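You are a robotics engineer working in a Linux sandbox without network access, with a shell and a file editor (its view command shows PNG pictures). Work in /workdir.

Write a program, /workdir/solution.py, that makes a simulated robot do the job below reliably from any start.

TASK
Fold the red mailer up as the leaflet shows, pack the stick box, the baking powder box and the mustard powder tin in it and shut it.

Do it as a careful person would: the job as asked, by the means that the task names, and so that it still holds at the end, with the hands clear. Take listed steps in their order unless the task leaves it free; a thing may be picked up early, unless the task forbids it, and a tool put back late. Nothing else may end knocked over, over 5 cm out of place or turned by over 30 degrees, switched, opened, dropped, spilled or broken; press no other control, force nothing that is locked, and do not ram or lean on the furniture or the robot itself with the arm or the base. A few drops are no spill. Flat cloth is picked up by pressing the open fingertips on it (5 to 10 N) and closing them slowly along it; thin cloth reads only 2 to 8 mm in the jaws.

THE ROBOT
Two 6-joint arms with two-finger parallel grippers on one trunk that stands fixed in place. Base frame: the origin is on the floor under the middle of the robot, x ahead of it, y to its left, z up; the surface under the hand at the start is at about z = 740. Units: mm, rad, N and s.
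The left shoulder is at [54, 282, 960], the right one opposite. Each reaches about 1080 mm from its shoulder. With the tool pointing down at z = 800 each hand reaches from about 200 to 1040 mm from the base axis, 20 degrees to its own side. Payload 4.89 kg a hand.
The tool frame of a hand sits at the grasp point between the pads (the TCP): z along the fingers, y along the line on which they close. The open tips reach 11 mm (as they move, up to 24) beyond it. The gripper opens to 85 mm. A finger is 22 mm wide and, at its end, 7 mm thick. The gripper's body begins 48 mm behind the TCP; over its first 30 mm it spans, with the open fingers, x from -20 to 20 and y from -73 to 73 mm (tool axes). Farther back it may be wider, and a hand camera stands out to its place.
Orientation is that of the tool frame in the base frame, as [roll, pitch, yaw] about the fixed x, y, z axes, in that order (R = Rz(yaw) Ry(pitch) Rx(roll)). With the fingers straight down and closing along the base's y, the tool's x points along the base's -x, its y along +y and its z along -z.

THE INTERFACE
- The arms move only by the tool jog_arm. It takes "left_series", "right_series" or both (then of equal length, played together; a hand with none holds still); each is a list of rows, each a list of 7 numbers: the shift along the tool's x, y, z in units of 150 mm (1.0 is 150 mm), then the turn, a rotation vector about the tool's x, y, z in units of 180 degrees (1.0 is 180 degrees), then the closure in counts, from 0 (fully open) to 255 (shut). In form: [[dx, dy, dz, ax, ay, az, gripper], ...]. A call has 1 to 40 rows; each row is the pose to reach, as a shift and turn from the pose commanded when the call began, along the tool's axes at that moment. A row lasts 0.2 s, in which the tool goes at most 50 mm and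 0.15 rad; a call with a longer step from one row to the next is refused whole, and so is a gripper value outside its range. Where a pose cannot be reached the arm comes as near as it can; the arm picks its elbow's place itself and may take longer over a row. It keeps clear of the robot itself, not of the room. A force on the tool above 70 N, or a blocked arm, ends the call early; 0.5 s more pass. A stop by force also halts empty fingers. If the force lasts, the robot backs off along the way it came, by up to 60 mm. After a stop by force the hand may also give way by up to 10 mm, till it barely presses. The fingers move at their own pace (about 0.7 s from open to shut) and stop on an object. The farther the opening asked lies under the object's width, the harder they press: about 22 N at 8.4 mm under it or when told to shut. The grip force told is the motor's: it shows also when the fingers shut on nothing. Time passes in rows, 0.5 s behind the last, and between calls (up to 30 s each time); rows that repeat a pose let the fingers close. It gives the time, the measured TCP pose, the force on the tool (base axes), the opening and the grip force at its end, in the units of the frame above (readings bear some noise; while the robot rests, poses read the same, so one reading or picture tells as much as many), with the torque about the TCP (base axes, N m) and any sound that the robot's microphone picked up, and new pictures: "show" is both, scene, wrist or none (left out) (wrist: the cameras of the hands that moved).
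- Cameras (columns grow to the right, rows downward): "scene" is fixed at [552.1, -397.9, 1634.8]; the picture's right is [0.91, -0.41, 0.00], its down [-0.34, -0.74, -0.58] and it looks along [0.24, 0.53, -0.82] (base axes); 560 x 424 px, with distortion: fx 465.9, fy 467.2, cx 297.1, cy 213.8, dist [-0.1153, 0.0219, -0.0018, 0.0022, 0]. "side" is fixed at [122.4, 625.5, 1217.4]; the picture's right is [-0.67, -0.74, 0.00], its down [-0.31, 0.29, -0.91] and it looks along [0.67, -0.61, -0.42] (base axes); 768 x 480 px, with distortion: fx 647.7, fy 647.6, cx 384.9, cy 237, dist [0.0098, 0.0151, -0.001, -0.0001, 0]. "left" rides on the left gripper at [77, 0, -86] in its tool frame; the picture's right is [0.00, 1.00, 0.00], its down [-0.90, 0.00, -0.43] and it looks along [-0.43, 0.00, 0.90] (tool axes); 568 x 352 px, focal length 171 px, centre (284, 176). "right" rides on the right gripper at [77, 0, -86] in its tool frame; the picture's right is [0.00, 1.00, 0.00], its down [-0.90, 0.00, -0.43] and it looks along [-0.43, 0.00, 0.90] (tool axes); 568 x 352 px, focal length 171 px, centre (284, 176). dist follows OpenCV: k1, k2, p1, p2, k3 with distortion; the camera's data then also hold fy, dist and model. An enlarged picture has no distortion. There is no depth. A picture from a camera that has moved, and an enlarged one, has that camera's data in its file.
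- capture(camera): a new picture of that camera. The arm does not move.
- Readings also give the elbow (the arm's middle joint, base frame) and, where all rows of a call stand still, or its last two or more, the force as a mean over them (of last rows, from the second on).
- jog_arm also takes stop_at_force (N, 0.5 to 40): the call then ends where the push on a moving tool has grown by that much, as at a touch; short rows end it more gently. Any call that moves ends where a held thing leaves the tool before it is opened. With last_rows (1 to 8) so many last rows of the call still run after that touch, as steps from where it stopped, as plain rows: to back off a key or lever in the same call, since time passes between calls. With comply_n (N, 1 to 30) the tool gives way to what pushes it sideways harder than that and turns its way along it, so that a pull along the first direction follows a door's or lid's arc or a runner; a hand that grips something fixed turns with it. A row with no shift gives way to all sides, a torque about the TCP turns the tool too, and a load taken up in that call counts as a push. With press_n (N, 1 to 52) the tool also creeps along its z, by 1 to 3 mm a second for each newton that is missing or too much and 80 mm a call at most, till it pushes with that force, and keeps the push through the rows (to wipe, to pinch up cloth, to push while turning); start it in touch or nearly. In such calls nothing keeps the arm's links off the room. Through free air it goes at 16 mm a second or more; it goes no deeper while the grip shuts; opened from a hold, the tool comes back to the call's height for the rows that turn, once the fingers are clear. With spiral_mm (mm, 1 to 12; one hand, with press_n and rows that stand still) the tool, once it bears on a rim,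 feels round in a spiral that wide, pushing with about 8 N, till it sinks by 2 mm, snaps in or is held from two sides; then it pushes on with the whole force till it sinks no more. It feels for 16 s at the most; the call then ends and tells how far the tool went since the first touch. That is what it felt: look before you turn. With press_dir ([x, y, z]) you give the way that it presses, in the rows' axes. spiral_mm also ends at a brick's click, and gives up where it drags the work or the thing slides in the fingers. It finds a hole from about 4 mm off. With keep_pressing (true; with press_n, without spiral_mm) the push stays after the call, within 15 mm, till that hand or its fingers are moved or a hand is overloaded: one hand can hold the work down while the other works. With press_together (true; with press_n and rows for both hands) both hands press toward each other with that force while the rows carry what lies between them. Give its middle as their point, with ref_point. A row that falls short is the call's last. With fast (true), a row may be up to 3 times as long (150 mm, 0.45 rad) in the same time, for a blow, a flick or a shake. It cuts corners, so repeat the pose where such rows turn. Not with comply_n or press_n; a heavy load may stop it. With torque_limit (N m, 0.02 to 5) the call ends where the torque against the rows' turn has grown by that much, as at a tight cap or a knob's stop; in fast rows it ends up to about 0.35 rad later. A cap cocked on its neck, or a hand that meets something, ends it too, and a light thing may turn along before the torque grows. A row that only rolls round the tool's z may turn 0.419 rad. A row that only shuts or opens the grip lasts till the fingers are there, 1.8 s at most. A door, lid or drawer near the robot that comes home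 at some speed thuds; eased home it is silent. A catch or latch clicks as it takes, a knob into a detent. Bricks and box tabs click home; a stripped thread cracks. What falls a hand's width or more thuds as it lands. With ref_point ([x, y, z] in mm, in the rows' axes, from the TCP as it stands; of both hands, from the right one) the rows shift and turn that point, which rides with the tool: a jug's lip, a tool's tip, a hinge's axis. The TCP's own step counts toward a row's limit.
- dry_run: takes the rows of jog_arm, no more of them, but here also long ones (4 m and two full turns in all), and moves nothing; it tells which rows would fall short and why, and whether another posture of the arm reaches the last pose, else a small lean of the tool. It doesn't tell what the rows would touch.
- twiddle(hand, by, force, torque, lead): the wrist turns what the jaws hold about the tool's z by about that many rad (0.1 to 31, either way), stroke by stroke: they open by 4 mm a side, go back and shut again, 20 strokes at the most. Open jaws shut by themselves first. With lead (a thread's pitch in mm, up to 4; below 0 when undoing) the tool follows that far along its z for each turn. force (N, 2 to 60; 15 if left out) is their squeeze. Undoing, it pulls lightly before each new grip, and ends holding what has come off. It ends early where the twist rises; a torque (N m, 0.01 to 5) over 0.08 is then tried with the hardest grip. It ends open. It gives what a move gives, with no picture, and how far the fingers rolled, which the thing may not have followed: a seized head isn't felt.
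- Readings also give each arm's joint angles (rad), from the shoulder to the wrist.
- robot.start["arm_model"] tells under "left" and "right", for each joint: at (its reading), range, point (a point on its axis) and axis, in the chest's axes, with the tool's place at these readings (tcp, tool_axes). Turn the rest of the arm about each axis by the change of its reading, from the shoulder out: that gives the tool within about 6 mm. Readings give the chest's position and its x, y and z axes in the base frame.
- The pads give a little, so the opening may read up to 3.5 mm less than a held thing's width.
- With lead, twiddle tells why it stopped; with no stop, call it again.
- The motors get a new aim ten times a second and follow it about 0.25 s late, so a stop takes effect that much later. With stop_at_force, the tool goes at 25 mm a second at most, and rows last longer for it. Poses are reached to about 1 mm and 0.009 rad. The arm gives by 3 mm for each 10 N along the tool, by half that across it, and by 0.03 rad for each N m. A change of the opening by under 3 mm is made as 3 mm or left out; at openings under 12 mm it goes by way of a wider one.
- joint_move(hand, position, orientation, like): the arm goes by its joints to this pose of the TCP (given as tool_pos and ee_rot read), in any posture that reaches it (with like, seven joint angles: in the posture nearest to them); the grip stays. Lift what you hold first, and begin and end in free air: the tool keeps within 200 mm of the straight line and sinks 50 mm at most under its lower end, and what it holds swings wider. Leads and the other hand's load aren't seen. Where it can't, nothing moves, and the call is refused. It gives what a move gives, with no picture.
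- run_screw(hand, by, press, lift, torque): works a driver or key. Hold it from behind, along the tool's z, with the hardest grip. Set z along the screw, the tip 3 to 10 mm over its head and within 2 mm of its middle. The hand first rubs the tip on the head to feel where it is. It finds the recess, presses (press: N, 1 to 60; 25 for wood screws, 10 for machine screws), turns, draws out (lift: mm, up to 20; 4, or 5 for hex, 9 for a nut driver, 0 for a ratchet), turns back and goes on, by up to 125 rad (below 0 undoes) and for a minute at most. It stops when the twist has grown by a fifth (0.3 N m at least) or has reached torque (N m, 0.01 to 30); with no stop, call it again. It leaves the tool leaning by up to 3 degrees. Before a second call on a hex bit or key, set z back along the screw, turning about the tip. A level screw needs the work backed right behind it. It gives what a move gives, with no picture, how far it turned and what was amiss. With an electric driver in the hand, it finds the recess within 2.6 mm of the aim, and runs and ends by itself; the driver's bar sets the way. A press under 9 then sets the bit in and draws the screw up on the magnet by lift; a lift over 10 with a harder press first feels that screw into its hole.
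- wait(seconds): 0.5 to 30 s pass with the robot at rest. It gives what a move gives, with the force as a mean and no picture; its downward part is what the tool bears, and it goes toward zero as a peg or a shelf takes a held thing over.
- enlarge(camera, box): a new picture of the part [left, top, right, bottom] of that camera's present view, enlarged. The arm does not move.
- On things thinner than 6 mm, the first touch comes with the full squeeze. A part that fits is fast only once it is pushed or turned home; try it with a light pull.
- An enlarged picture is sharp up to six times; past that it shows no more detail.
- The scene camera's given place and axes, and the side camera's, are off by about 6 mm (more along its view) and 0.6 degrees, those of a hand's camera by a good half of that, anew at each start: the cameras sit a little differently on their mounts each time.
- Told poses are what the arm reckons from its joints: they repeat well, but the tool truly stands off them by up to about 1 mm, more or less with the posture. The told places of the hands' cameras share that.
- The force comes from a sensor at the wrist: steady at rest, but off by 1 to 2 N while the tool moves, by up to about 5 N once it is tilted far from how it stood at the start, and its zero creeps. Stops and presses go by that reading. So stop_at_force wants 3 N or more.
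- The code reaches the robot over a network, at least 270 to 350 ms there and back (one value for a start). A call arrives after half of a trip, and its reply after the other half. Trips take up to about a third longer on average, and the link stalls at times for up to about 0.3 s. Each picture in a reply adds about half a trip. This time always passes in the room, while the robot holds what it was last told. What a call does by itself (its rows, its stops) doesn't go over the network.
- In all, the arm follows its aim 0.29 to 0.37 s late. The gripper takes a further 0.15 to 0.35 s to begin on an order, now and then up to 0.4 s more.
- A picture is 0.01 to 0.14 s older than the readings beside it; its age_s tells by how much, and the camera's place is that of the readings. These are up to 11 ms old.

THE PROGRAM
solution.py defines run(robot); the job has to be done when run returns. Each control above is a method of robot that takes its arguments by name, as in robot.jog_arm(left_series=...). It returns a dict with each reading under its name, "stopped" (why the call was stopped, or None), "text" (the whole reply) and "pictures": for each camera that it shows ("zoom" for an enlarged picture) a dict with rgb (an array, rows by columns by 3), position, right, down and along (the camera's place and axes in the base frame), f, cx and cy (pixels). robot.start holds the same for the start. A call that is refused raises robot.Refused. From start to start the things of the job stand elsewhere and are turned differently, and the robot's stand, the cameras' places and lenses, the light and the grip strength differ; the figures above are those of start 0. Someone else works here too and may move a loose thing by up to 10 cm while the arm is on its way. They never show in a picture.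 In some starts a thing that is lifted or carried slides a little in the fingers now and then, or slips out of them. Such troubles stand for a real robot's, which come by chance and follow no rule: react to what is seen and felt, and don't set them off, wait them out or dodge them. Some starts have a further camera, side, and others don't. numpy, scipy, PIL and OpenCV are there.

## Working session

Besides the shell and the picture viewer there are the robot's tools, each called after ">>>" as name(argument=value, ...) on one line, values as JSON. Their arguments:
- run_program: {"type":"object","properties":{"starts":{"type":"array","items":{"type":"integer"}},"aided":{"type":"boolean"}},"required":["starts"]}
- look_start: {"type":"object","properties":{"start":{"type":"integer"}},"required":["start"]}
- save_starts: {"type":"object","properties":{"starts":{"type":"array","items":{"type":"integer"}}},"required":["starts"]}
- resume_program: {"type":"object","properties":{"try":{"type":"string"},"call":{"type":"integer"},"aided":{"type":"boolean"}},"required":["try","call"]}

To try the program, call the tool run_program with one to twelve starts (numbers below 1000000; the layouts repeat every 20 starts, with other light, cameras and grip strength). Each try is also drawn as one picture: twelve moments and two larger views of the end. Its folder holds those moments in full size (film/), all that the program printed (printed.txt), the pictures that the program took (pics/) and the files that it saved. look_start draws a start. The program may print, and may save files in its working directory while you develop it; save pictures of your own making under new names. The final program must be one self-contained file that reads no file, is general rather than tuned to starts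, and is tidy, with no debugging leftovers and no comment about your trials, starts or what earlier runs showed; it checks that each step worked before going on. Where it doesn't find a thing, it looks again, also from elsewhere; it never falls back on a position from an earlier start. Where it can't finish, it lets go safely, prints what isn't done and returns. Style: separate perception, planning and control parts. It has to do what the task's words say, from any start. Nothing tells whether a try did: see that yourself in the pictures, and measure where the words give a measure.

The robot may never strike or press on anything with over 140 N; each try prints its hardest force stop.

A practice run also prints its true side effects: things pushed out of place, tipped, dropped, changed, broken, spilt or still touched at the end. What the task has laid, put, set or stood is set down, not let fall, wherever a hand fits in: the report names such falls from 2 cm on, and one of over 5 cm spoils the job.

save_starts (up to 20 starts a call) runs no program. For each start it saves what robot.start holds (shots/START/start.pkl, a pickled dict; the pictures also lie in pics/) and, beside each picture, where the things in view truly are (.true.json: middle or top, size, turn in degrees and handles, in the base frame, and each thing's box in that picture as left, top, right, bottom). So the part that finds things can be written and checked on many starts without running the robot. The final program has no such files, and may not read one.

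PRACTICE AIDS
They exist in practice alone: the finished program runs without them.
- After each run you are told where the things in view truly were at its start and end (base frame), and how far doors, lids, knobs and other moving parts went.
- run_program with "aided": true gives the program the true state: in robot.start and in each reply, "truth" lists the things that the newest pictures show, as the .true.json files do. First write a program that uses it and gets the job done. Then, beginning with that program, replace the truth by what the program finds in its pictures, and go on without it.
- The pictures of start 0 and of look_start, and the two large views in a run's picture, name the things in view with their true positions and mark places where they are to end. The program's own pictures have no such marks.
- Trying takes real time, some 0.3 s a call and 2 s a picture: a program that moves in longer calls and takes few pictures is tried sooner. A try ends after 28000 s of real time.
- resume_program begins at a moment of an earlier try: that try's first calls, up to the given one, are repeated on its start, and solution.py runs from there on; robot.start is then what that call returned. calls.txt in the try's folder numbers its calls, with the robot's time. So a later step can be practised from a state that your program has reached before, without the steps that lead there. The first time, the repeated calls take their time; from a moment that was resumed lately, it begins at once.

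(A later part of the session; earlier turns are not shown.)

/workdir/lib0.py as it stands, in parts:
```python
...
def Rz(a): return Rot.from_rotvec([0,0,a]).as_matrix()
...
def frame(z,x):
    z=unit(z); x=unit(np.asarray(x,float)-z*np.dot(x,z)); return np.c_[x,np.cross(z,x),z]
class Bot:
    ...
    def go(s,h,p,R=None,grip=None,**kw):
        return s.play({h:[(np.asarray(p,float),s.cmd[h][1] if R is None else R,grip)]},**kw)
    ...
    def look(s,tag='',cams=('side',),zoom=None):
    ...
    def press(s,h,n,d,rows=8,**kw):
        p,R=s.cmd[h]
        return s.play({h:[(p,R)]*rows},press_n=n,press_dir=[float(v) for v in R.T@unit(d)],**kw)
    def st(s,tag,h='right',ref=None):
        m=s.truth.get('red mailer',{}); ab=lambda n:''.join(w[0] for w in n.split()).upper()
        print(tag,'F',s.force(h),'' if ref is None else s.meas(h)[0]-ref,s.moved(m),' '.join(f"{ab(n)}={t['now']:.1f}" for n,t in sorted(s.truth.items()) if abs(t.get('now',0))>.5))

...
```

>>> run_program(starts=[3], aided=true)

```text
start 3: the program ran to its end; ended at 60 s after 33 calls; force stops 0; side effects: gift box is still touched; picture: runs/013_start3/film.png
truly, at the start (base frame, mm): red mailer middle [589.0, -41.0, 741.0], turned -79.0 degrees; stick box middle [727.0, 240.0, 749.0], turned 179.0 degrees; red mailer inside top [593.0, -40.0, 743.0], turned -79.0 degrees; baking powder box middle [676.0, -363.0, 749.0], turned -67.0 degrees; mustard powder tin middle [510.0, -275.0, 749.0], turned 58.0 degrees; red mailer right inner wall middle [627.0, -243.0, 741.0], turned to 0.0 degrees (shut 90.0, open 0.0); red mailer left inner wall middle [550.0, 160.0, 741.0], turned to 0.0 degrees (shut 90.0, open 0.0); red mailer right front ear middle [524.0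, -176.0, 741.0], turned to -0.0 degrees (shut 90.0, open 0.0); red mailer left back ear middle [653.0, 94.0, 741.0], turned to 0.0 degrees (shut 90.0, open 0.0); red mailer right wall top middle [621.0, -207.0, 741.0], turned to 0.0 degrees (shut 90.0, open 0.0); red mailer left wall top middle [557.0, 125.0, 741.0], turned to 0.0 degrees (shut 90.0, open 0.0); red mailer left lid wing middle [743.0, 102.0, 741.0], turned to 0.0 degrees (shut 90.0, open 0.0); red mailer left outer wall middle [564.0, 89.0, 741.0], turned to -0.0 degrees (shut 90.0, open 0.0); red mailer right outer wall middle [614.0, -171.0, 741.0], turned to -0.0 degrees (shut 90.0, open 0.0); red mailer left front ear middle [479.0, 60.0, 741.0], turned to -0.0 degrees (shut 90.0, open 0.0); red mailer right back ear middle [698.0, -142.0, 741.0], turned to 0.0 degrees (shut 90.0, open 0.0)
truly, at the end (base frame, mm): red mailer middle [593.0, -24.0, 741.0], turned -80.0 degrees; stick box middle [727.0, 240.0, 749.0], turned 179.0 degrees; red mailer inside top [597.0, -23.0, 743.0], turned -80.0 degrees; baking powder box middle [676.0, -363.0, 749.0], turned -67.0 degrees; mustard powder tin middle [510.0, -275.0, 749.0], turned 58.0 degrees; red mailer back wall middle [682.0, -8.0, 741.0], turned to 0.0 degrees (shut 90.0, open 0.0); red mailer front wall middle [506.0, -39.0, 752.0], turned to 18.4 degrees (shut 90.0, open 0.0); red mailer right front ear middle [528.0, -157.0, 752.0], turned to 0.0 degrees (shut 90.0, open 0.0); red mailer right outer wall middle [616.0, -154.0, 741.0], turned to 0.0 degrees (shut 90.0, open 0.0); red mailer right back ear middle [701.0, -127.0, 742.0], turned to 0.0 degrees (shut 90.0, open 0.0); red mailer left outer wall middle [570.0, 106.0, 741.0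], turned to 0.0 degrees (shut 90.0, open 0.0); red mailer left back ear middle [660.0, 110.0, 742.0], turned to 0.0 degrees (shut 90.0, open 0.0); red mailer right wall top middle [622.0, -190.0, 742.0], turned to -0.0 degrees (shut 90.0, open 0.0); red mailer lid middle [769.0, 7.0, 742.0], turned to -0.0 degrees (shut 90.0, open 0.0); red mailer left front ear middle [487.0, 80.0, 752.0], turned to 0.0 degrees (shut 90.0, open 0.0); red mailer left wall top middle [564.0, 143.0, 742.0], turned to 0.0 degrees (shut 90.0, open 0.0)
truly, parts that move: red mailer right inner wall turns from 90 (shut) to 0 (open) degrees: 0 at the start, 0 to 0 on the way, 0 at the end; red mailer left inner wall turns from 90 (shut) to 0 (open) degrees: 0 at the start, 0 to 0 on the way, 0 at the end; red mailer right front ear turns from 90 (shut) to 0 (open) degrees: -0 at the start, -0 to -0 on the way, 0 at the end; red mailer left back ear turns from 90 (shut) to 0 (open) degrees: 0 at the start, 0 to 0 on the way, 0 at the end; red mailer right wall top turns from 90 (shut) to 0 (open) degrees: 0 at the start, 0 to 0 on the way, -0 at the end; red mailer left wall top turns from 90 (shut) to 0 (open) degrees: 0 at the start, 0 to 0 on the way, 0 at the end; red mailer left lid wing turns from 90 (shut) to 0 (open) degrees: 0 at the start, 0 to 0.1 on the way, 0.1 at the end; red mailer left outer wall turns from 90 (shut) to 0 (open) degrees: -0 at the start, -0 to 0.1 on the way, 0 at the end
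 [589.0, -41.0, 741.0] -79.0 0 
 [589.0, -41.0, 741.0] -79.0 0 
 [589.0, -41.0, 741.0] -79.0 0 
 [589.0, -41.0, 741.0] -79.0 0 
pressed F [-2.5  1.1  6.2]  ([589.0, -41.0, 741.0], -79.0, 0) 
drag F [ 2.3 -0.5  6.2]  ([569.0, -42.0, 741.0], -79.0, 0) 
turn F [ 1.9 -0.7  6.9]  ([569.0, -42.0, 741.0], -80.0, 0) 
drag F [-1.5 -2.4  7.3]  ([590.0, -24.0, 742.0], -80.0, 0) 
 [590.0, -24.0, 741.0] -80.0 0 
pre [0.1 0.5 0.3] F [-14.2  -4.2   6.8] [ 1.9 -0.1  0.3] ([592.0, -24.0, 741.0], -80.0, 0) 
 10 F [-10.7  -2.2  -0.7]   FW=6.9
 20 F [-11.9  -2.1  -0.5]   FW=15.8
 30 F [-13.6  -2.5   1.9]  ([593.0, -24.0, 741.0], -80.0, 0) FW=24.6
 40 F [-14.3  -3.3   5.9]   FW=35.2
 50 F [-14.3  -3.    9.7]   FW=45.6
rel F [0.6 0.5 0.1]   FW=18.4
```

```bash
cd /workdir
cat > exp.py <<'E'
def run(robot):
    b=Bot(robot)
    def Wf():
        m=b.truth['red mailer']; c=np.array(m['centre']); c[2]=740; M=Rz(np.radians(m['yaw']))
        return M,lambda *p: c+M@np.array(p,float)
    b.go('right',[350,-560,1100]); b.look('',cams=('scene',))
    for name,z,x,g,N,step in (('open15',[0,0,-1],[0,-1,0],0,15,5),('closed15',[0,0,-1],[0,-1,0],255,15,5),('closed3',[0,0,-1],[0,-1,0],255,3,5),('closed side lean',[0,.5,-1],[0,-1,0],255,12,5),('closed side lean fast',[0,.5,-1],[0,-1,0],255,12,20),('closed back lean',[.5,0,-1],[0,-1,0],255,12,5),('open side lean',[0,.5,-1],[0,-1,0],0,12,5)):
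        M,W=Wf(); R=M@frame(z,x); t=lambda h:W(0,45,h)-R[:,2]*(24 if g else 11)
        b.go('left',t(40),R,g); b.go('left',t(9)); b.press('left',N,[0,0,-1]); b.st(name,'left')
        b.go('left',b.cmd['left'][0]+[0,40,0],step=step); b.st('  +y','left')
        b.go('left',b.cmd['left'][0]+[0,-40,0],step=step); b.st('  -y','left')
        b.go('left',b.cmd['left'][0]+[0,0,40])
E
cat lib0.py exp.py > solution.py
cat > rect.py <<'E'
import json,sys,glob,numpy as np,cv2
def proj(J,P):
    d=P-np.array(J['position']); z=d@J['along']; x=d@J['right']/z; y=d@J['down']/z
    if 'dist' in J:
        k1,k2,p1,p2,k3=J['dist']; r=x*x+y*y; k=1+k1*r+k2*r*r+k3*r**3
        x,y=x*k+2*p1*x*y+p2*(r+2*x*x),y*k+p1*(r+2*y*y)+2*p2*x*y
    return J['cx']+J['f']*x,J['cy']+J.get('fy',J['f'])*y
def rect(f,c,yaw,xr,yr,s,z=743):
    J=json.load(open(f[:-4]+'.json')); im=cv2.imread(f)
    X,Y=np.meshgrid(np.arange(xr[0],xr[1],1/s),np.arange(yr[1],yr[0],-1/s)); a=np.radians(yaw)
    P=np.stack([c[0]+X*np.cos(a)-Y*np.sin(a),c[1]+X*np.sin(a)+Y*np.cos(a),X*0+z],-1)
    u,v=proj(J,P); return cv2.remap(im,u.astype('f4'),v.astype('f4'),cv2.INTER_CUBIC)
E
python3 - <<'E'
from rect import *
fs=sorted(glob.glob('runs/013_start3/pics/*zoom.png'));print(fs)
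ims=[rect(f,(589,-41),-79.2,(-260,260),(-140,310),1.5) for f in fs[:4]]
cv2.imwrite('/tmp/v.png',np.vstack([np.hstack(ims[:2]),np.hstack(ims[2:])]))
E
```

```text
['runs/013_start3/pics/002_zoom.png', 'runs/013_start3/pics/003_zoom.png', 'runs/013_start3/pics/004_zoom.png', 'runs/013_start3/pics/005_zoom.png', 'runs/013_start3/pics/021_zoom.png']
```

>>> run_program(starts=[3], aided=true)

```text
start 3: the program ran to its end; ended at 85 s after 44 calls; force stops 0; side effects: none; picture: runs/014_start3/film.png
truly, at the start (base frame, mm): red mailer middle [589.0, -41.0, 741.0], turned -79.0 degrees; stick box middle [727.0, 240.0, 749.0], turned 179.0 degrees; red mailer inside top [593.0, -40.0, 743.0], turned -79.0 degrees; baking powder box middle [676.0, -363.0, 749.0], turned -67.0 degrees; mustard powder tin middle [510.0, -275.0, 749.0], turned 58.0 degrees; red mailer right inner wall middle [627.0, -243.0, 741.0], turned to 0.0 degrees (shut 90.0, open 0.0); red mailer left inner wall middle [550.0, 160.0, 741.0], turned to 0.0 degrees (shut 90.0, open 0.0); red mailer right front ear middle [524.0, -176.0, 741.0], turned to -0.0 degrees (shut 90.0, open 0.0); red mailer left back ear middle [653.0, 94.0, 741.0], turned to 0.0 degrees (shut 90.0, open 0.0); red mailer right wall top middle [621.0, -207.0, 741.0], turned to 0.0 degrees (shut 90.0, open 0.0); red mailer left wall top middle [557.0, 125.0, 741.0], turned to 0.0 degrees (shut 90.0, open 0.0); red mailer left lid wing middle [743.0, 102.0, 741.0], turned to 0.0 degrees (shut 90.0, open 0.0); red mailer left outer wall middle [564.0, 89.0, 741.0], turned to -0.0 degrees (shut 90.0, open 0.0); red mailer right outer wall middle [614.0, -171.0, 741.0], turned to -0.0 degrees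 (shut 90.0, open 0.0); red mailer left front ear middle [479.0, 60.0, 741.0], turned to -0.0 degrees (shut 90.0, open 0.0); red mailer right back ear middle [698.0, -142.0, 741.0], turned to 0.0 degrees (shut 90.0, open 0.0)
truly, at the end (base frame, mm): red mailer middle [615.0, -38.0, 741.0], turned -78.0 degrees; stick box middle [727.0, 240.0, 749.0], turned 179.0 degrees; red mailer inside top [619.0, -37.0, 743.0], turned -78.0 degrees; baking powder box middle [676.0, -363.0, 749.0], turned -67.0 degrees; mustard powder tin middle [510.0, -275.0, 749.0], turned 58.0 degrees; red mailer back wall middle [704.0, -20.0, 742.0], turned to 0.0 degrees (shut 90.0, open 0.0); red mailer right back ear middle [727.0, -138.0, 742.0], turned to 0.5 degrees (shut 90.0, open 0.0); red mailer front wall middle [527.0, -56.0, 742.0], turned to 0.1 degrees (shut 90.0, open 0.0); red mailer right outer wall middle [642.0, -167.0, 742.0], turned to 0.1 degrees (shut 90.0, open 0.0); red mailer left back ear middle [678.0, 97.0, 742.0], turned to 0.7 degrees (shut 90.0, open 0.0); red mailer lid middle [790.0, -2.0, 742.0], turned to -0.0 degrees (shut 90.0, open 0.0); red mailer left outer wall middle [588.0, 91.0, 742.0], turned to 0.3 degrees (shut 90.0, open 0.0); red mailer right wall top middle [650.0, -204.0, 742.0], turned to -0.0 degrees (shut 90.0, open 0.0); red mailer right front ear middle [553.0, -174.0, 742.0], turned to 0.3 degrees (shut 90.0, open 0.0); red mailer right lid wing middle [813.0, -111.0, 742.0], turned to 0.1 degrees (shut 90.0, open 0.0); red mailer left wall top middle [581.0, 127.0, 742.0], turned to -0.0 degrees (shut 90.0, open 0.0)
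truly, parts that move: red mailer right inner wall turns from 90 (shut) to 0 (open) degrees: 0 at the start, 0 to 0 on the way, 0 at the end; red mailer left inner wall turns from 90 (shut) to 0 (open) degrees: 0 at the start, 0 to 0 on the way, -0 at the end; red mailer right front ear turns from 90 (shut) to 0 (open) degrees: -0 at the start, -0 to 0.3 on the way, 0.3 at the end; red mailer left back ear turns from 90 (shut) to 0 (open) degrees: 0 at the start, 0 to 0.7 on the way, 0.7 at the end; red mailer right wall top turns from 90 (shut) to 0 (open) degrees: 0 at the start, 0 to 0 on the way, -0 at the end; red mailer left wall top turns from 90 (shut) to 0 (open) degrees: 0 at the start, 0 to 0 on the way, -0 at the end; red mailer left lid wing turns from 90 (shut) to 0 (open) degrees: 0 at the start, 0 to 0.2 on the way, 0.2 at the end; red mailer left outer wall turns from 90 (shut) to 0 (open) degrees: -0 at the start, -0 to 0.3 on the way, 0.3 at the end
 [589.0, -41.0, 741.0] -79.0 0 
open15 F [-4.5  2.7 15. ]  ([589.0, -41.0, 741.0], -79.0, 0) 
  +y F [-0.9 -5.4 12.3]  ([591.0, -18.0, 741.0], -79.0, 0) 
  -y F [-1.7  6.  14.6]  ([592.0, -39.0, 741.0], -79.0, 0) LBE=0.7
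  STOP stopped in row 1 (left hand): the held thing left the tool; the commanded pose is now the measured one
closed15 F [-3.9  2.3 15.1]  ([591.0, -40.0, 741.0], -79.0, 0) LBE=0.7
  +y F [-0.3 -5.6 12.3]  ([594.0, -17.0, 741.0], -79.0, 0) LBE=0.7
  -y F [-1.4  6.3 15. ]  ([596.0, -39.0, 741.0], -79.0, 0) LBE=0.7
closed3 F [-0.3  0.6  2.5]  ([596.0, -40.0, 741.0], -79.0, 0) LBE=0.7
  +y F [-0.2 -0.9  1.5]  ([597.0, -28.0, 742.0], -79.0, 0) LBE=0.7
  -y F [-0.8  1.3  3.7]  ([600.0, -39.0, 741.0], -79.0, 0) LBE=0.7
closed side lean F [-2.9  0.9 10.7]   LBE=0.7
  +y F [-2.5 -4.7 11.2]  ([603.0, -13.0, 741.0], -79.0, 0) LBE=0.7
  -y F [-1.9  4.1 11.8]  ([607.0, -38.0, 741.0], -79.0, 0) LBE=0.7
closed side lean fast F [-3.2  1.8 12.8]  ([607.0, -39.0, 741.0], -79.0, 0) LBE=0.7
  +y F [-0.5 -4.5  8.3]  ([608.0, -11.0, 741.0], -79.0, 0) LBE=0.7
  -y F [-1.6  3.6 11.8]  ([611.0, -37.0, 741.0], -79.0, 0) LBE=0.7
closed back lean F [-4.3 -0.1 11.8]   LBE=0.7
  +y F [-1.6 -6.3 11.4]  ([612.0, -12.0, 741.0], -79.0, 0) LBE=0.7
  -y F [-1.5  2.9 10.3]  ([616.0, -40.0, 741.0], -79.0, 0) LBE=0.7
open side lean F [-1.8 -0.6 10.6]  ([615.0, -41.0, 741.0], -79.0, 0) LBE=0.7
  +y F [-2.2 -5.  11.8]  ([617.0, -18.0, 741.0], -79.0, 0) LBE=0.6
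  -y F [-0.5  3.5  9.9]  ([615.0, -38.0, 741.0], -78.0, 0) LBE=0.7
  STOP stopped in row 1 (left hand): the held thing left the tool; the commanded pose is now the measured one
```

View /tmp/v.png

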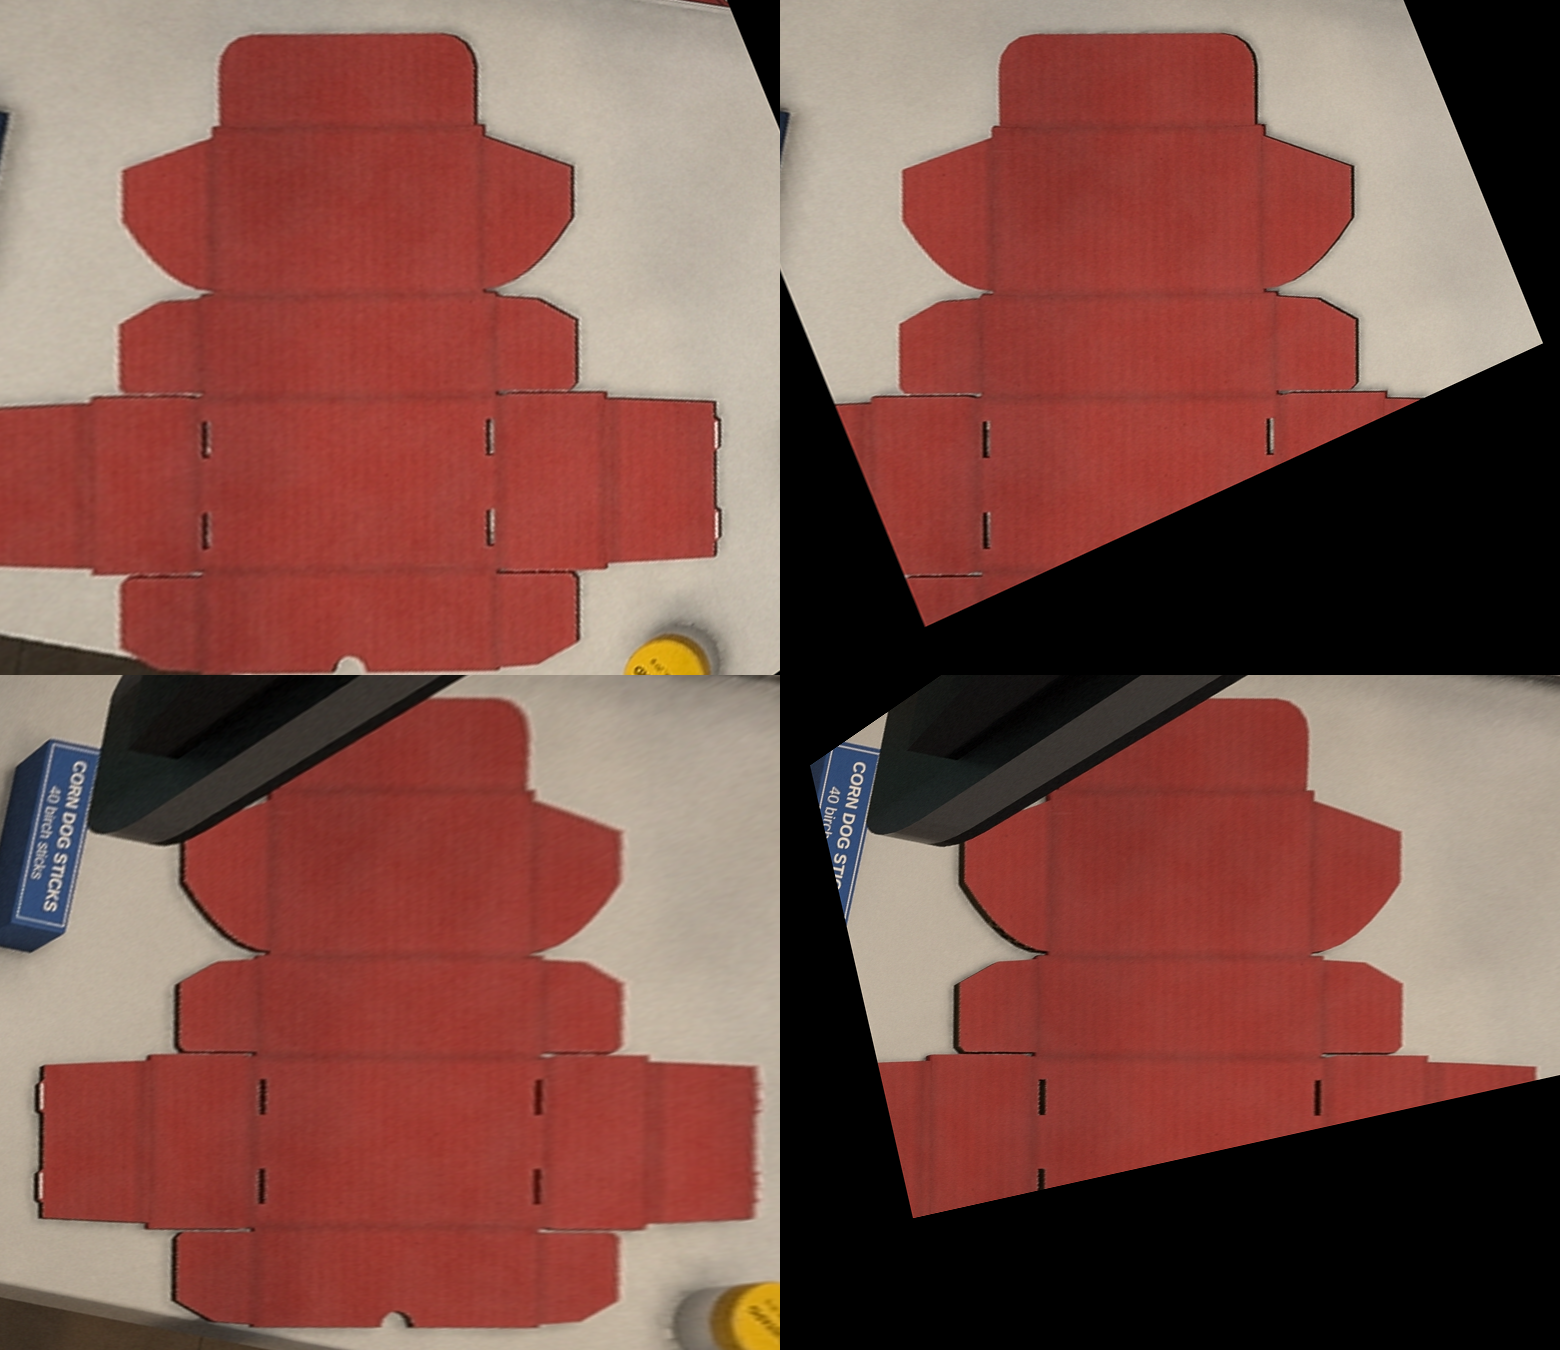

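```bash
cd /workdir
python3 - <<'E'
from rect import *
out=[]
for s in range(20):
    ims=[rect(f'shots/{s}/pics/000_{c}.png',(0,0),-90,(-800,800),(200,1350),.24,740) for c in ('left','right','scene')]
    im=np.max([ims[0],ims[1]],0); im=ims[2].copy(); m=im.sum(-1)<200; im[m]=np.max([ims[0],ims[1]],0)[m]
    for x in range(300,1300,100): cv2.line(im,(0,int((1350-x)*.24)),(384,int((1350-x)*.24)),(255,0,0) if x%500 else (0,255,255),1)
    cv2.putText(im,str(s),(3,20),0,.7,(0,255,0),2); out.append(im)
cv2.imwrite('/tmp/v.png',np.vstack([np.hstack(out[i*5:i*5+5]) for i in range(4)]))
E
```

```text
(no output)
```

View /tmp/v.png

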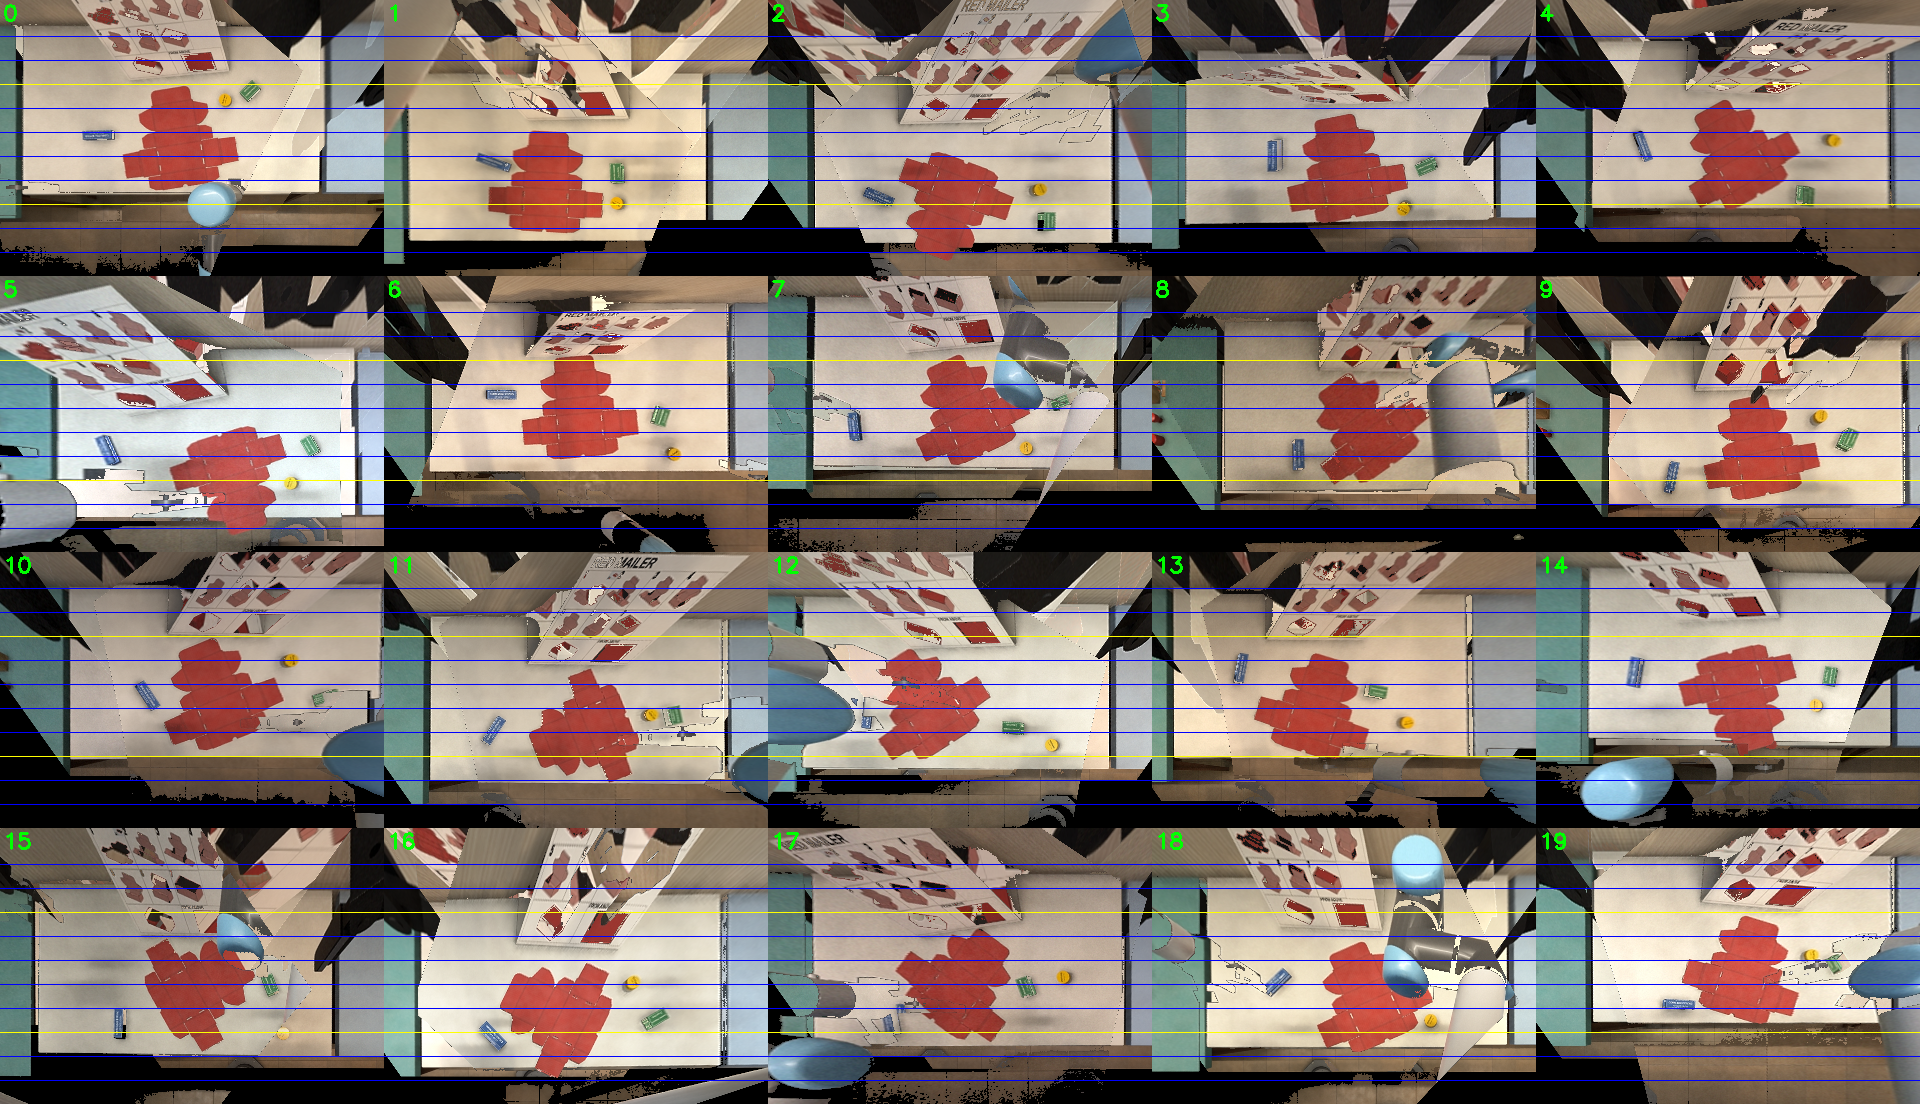

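```bash
cd /workdir && ls && cat lib0.py && cat exp.py && cat view.py rect.py
```

```text
exp.py
geo.py
lib0.py
pics
rect.py
runs
shots
solution.py
start0
summ.py
view.py
import numpy as np, cv2, time
from scipy.spatial.transform import Rotation as Rot
np.set_printoptions(precision=1,suppress=True,linewidth=200)
def unit(v):
    v=np.asarray(v,float); return v/np.linalg.norm(v)
def Rz(a): return Rot.from_rotvec([0,0,a]).as_matrix()
def rot(v): return Rot.from_rotvec(v).as_matrix()
def rvec(R): return Rot.from_matrix(R).as_rotvec()
DOWN=np.diag([-1.,1,-1])
def frame(z,x):
    z=unit(z); x=unit(np.asarray(x,float)-z*np.dot(x,z)); return np.c_[x,np.cross(z,x),z]
class Bot:
    def __init__(s,robot):
        s.r=robot; s.last=robot.start; s.grip={'left':0,'right':0}; s.cmd={}
        for h in s.grip:
            s.sync(h); s.grip[h]=0 if s.last[h+'_gripper_width']>80 else 255
        s.truth={}; s.note(robot.start)
    def note(s,r):
        if 'left_tool_pos' in r or 'right_tool_pos' in r: s.last={**s.last,**r}
        if r.get('truth'): s.truth={}
        for t in r.get('truth',[]) or []: s.truth[t['name'].replace('red mailer ','')]=t
        return r
    def meas(s,h): return np.array(s.last[h+'_tool_pos'],float),Rot.from_euler('xyz',s.last[h+'_ee_rot']).as_matrix()
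    def sync(s,h): s.cmd[h]=s.meas(h)
    def force(s,h): return np.array(s.last[h+'_wrist_force'])
    def play(s,paths,step=40,turn=0.14,**kw):
        """paths: hand -> list of (p,R,grip); same length"""
        hs=list(paths); n=len(paths[hs[0]]); cur={h:s.cmd[h] for h in hs}; rows={h:[] for h in hs}
        g={h:s.grip[h] for h in hs}
        for i in range(n):
            k=1
            for h in hs:
                p,R=paths[h][i][:2]
                k=max(k,int(np.ceil(np.linalg.norm(p-cur[h][0])/step-1e-9)),int(np.ceil(np.linalg.norm(rvec(cur[h][1].T@R))/turn-1e-9)))
            for h in hs:
                p,R=paths[h][i][:2]; p=np.asarray(p,float); p0,R0=cur[h]; w=rvec(R0.T@R)
                if len(paths[h][i])>2 and paths[h][i][2] is not None: g[h]=paths[h][i][2]
                for j in range(1,k+1): rows[h].append((p0+(p-p0)*j/k,R0@rot(w*j/k),g[h]))
                cur[h]=(p,R)
        N=len(rows[hs[0]]); i=0
        while i<N:
            j=min(N,i+40)
            while j>i+1 and any(np.linalg.norm(rvec(s.cmd[h][1].T@r[1]))>2.8 for h in hs for r in rows[h][i:j]): j-=1
            a={}
            for h in hs:
                p0,R0=s.cmd[h]
                a[h+'_series']=[[*map(float,R0.T@(p-p0)/150),*map(float,rvec(R0.T@R)/np.pi),int(gg)] for p,R,gg in rows[h][i:j]]
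            r=s.note(s.r.jog_arm(**a,**kw))
            for h in hs:
                s.cmd[h]=rows[h][j-1][:2]; s.grip[h]=rows[h][j-1][2]
            if r['stopped']:
                if 'as was asked' not in r['stopped']: print('  STOP',r['stopped'])
                for h in hs: s.sync(h)
                return r
            if 'short by' in r['text']: print('  SHORT',[l for l in r['text'].split('\n') if 'short by' in l])
            if 'press_n' in kw or 'short by' in r['text']:
                for h in hs: s.sync(h)
            i=j
        return r
    def go(s,h,p,R=None,grip=None,**kw):
        return s.play({h:[(np.asarray(p,float),s.cmd[h][1] if R is None else R,grip)]},**kw)
    def err(s,h):
        p,R=s.meas(h); return p-s.cmd[h][0],np.degrees(rvec(R@s.cmd[h][1].T))

    def look(s,tag='',cams=('side',),zoom=None):
        for c in cams:
            if zoom is None: s.note(s.r.capture(camera=c))
            else:
                s.cams=getattr(s,'cams',dict(s.r.start['pictures']))
                if c not in s.cams: s.cams[c]=s.r.capture(camera=c)['pictures'][c]
                P=s.cams[c]; d=np.asarray(zoom[0])-P['position']; z=d@P['along']
                u=P['cx']+P['f']*(d@P['right'])/z; v=P['cy']+P['f']*(d@P['down'])/z; w=P['f']*zoom[1]/z; H,W=P['rgb'].shape[:2]; h=w*H/W
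                u=np.clip(u,w,W-w); v=np.clip(v,h,H-h)
                s.truth={}; s.note(s.r.enlarge(camera=c,box=[int(u-w),int(v-h),int(u+w),int(v+h)]))
        m=s.truth.get('red mailer',{})
        ab=lambda n:''.join(w[0] for w in n.split()).upper()
        print(tag,m.get('centre'),m.get('yaw'),m.get('tilt'),' '.join(f"{ab(n)}={t['now']:.0f}" for n,t in sorted(s.truth.items()) if abs(t.get('now',0))>1))
    def press(s,h,n,d,rows=8,**kw):
        p,R=s.cmd[h]
        return s.play({h:[(p,R)]*rows},press_n=n,press_dir=[float(v) for v in R.T@unit(d)],**kw)
    def st(s,tag,h='right',ref=None):
        m=s.truth.get('red mailer',{}); ab=lambda n:''.join(w[0] for w in n.split()).upper()
        print(tag,'F',s.force(h),'' if ref is None else s.meas(h)[0]-ref,s.moved(m),' '.join(f"{ab(n)}={t['now']:.1f}" for n,t in sorted(s.truth.items()) if abs(t.get('now',0))>.5))

    def moved(s,m):
        k=(m.get('centre'),m.get('yaw'),m.get('tilt'))
        if k==getattr(s,'_k',None): return ''
        s._k=k; return k
def run(robot):
    b=Bot(robot)
    def Wf():
        m=b.truth['red mailer']; c=np.array(m['centre']); c[2]=740; M=Rz(np.radians(m['yaw']))
        return M,lambda *p: c+M@np.array(p,float)
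    b.go('right',[350,-560,1100]); b.look('',cams=('scene',))
    for name,z,x,g,N,step in (('open15',[0,0,-1],[0,-1,0],0,15,5),('closed15',[0,0,-1],[0,-1,0],255,15,5),('closed3',[0,0,-1],[0,-1,0],255,3,5),('closed side lean',[0,.5,-1],[0,-1,0],255,12,5),('closed side lean fast',[0,.5,-1],[0,-1,0],255,12,20),('closed back lean',[.5,0,-1],[0,-1,0],255,12,5),('open side lean',[0,.5,-1],[0,-1,0],0,12,5)):
        M,W=Wf(); R=M@frame(z,x); t=lambda h:W(0,45,h)-R[:,2]*(24 if g else 11)
        b.go('left',t(40),R,g); b.go('left',t(9)); b.press('left',N,[0,0,-1]); b.st(name,'left')
        b.go('left',b.cmd['left'][0]+[0,40,0],step=step); b.st('  +y','left')
        b.go('left',b.cmd['left'][0]+[0,-40,0],step=step); b.st('  -y','left')
        b.go('left',b.cmd['left'][0]+[0,0,40])
import sys,glob
from PIL import Image
def mont(fs,out,cols=2,w=768,h=480):
    rows=(len(fs)+cols-1)//cols
    W=Image.new('RGB',(w*cols,h*rows))
    for j,f in enumerate(fs):
        i=Image.open(f); s=min(w/i.width,h/i.height); i=i.resize((int(i.width*s),int(i.height*s)),Image.LANCZOS)
        W.paste(i,((j%cols)*w,(j//cols)*h))
    W.save(out)
if __name__=='__main__':
    fs=sorted(glob.glob(sys.argv[1])); cols=int(sys.argv[2]); w=int(sys.argv[3])
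    if len(sys.argv)>4: fs=eval('fs['+sys.argv[4]+']') if ':' in sys.argv[4] else [fs[int(k)] for k in sys.argv[4].split(',')]
    print(len(fs),[f.split('/')[-1] for f in fs]); i=Image.open(fs[0]); mont(fs,'/tmp/v.png',cols,w,int(w*i.height/i.width))
import json,sys,glob,numpy as np,cv2
def proj(J,P):
    d=P-np.array(J['position']); z=d@J['along']; x=d@J['right']/z; y=d@J['down']/z
    if 'dist' in J:
        k1,k2,p1,p2,k3=J['dist']; r=x*x+y*y; k=1+k1*r+k2*r*r+k3*r**3
        x,y=x*k+2*p1*x*y+p2*(r+2*x*x),y*k+p1*(r+2*y*y)+2*p2*x*y
    return J['cx']+J['f']*x,J['cy']+J.get('fy',J['f'])*y
def rect(f,c,yaw,xr,yr,s,z=743):
    J=json.load(open(f[:-4]+'.json')); im=cv2.imread(f)
    X,Y=np.meshgrid(np.arange(xr[0],xr[1],1/s),np.arange(yr[1],yr[0],-1/s)); a=np.radians(yaw)
    P=np.stack([c[0]+X*np.cos(a)-Y*np.sin(a),c[1]+X*np.sin(a)+Y*np.cos(a),X*0+z],-1)
    u,v=proj(J,P); return cv2.remap(im,u.astype('f4'),v.astype('f4'),cv2.INTER_CUBIC)
```

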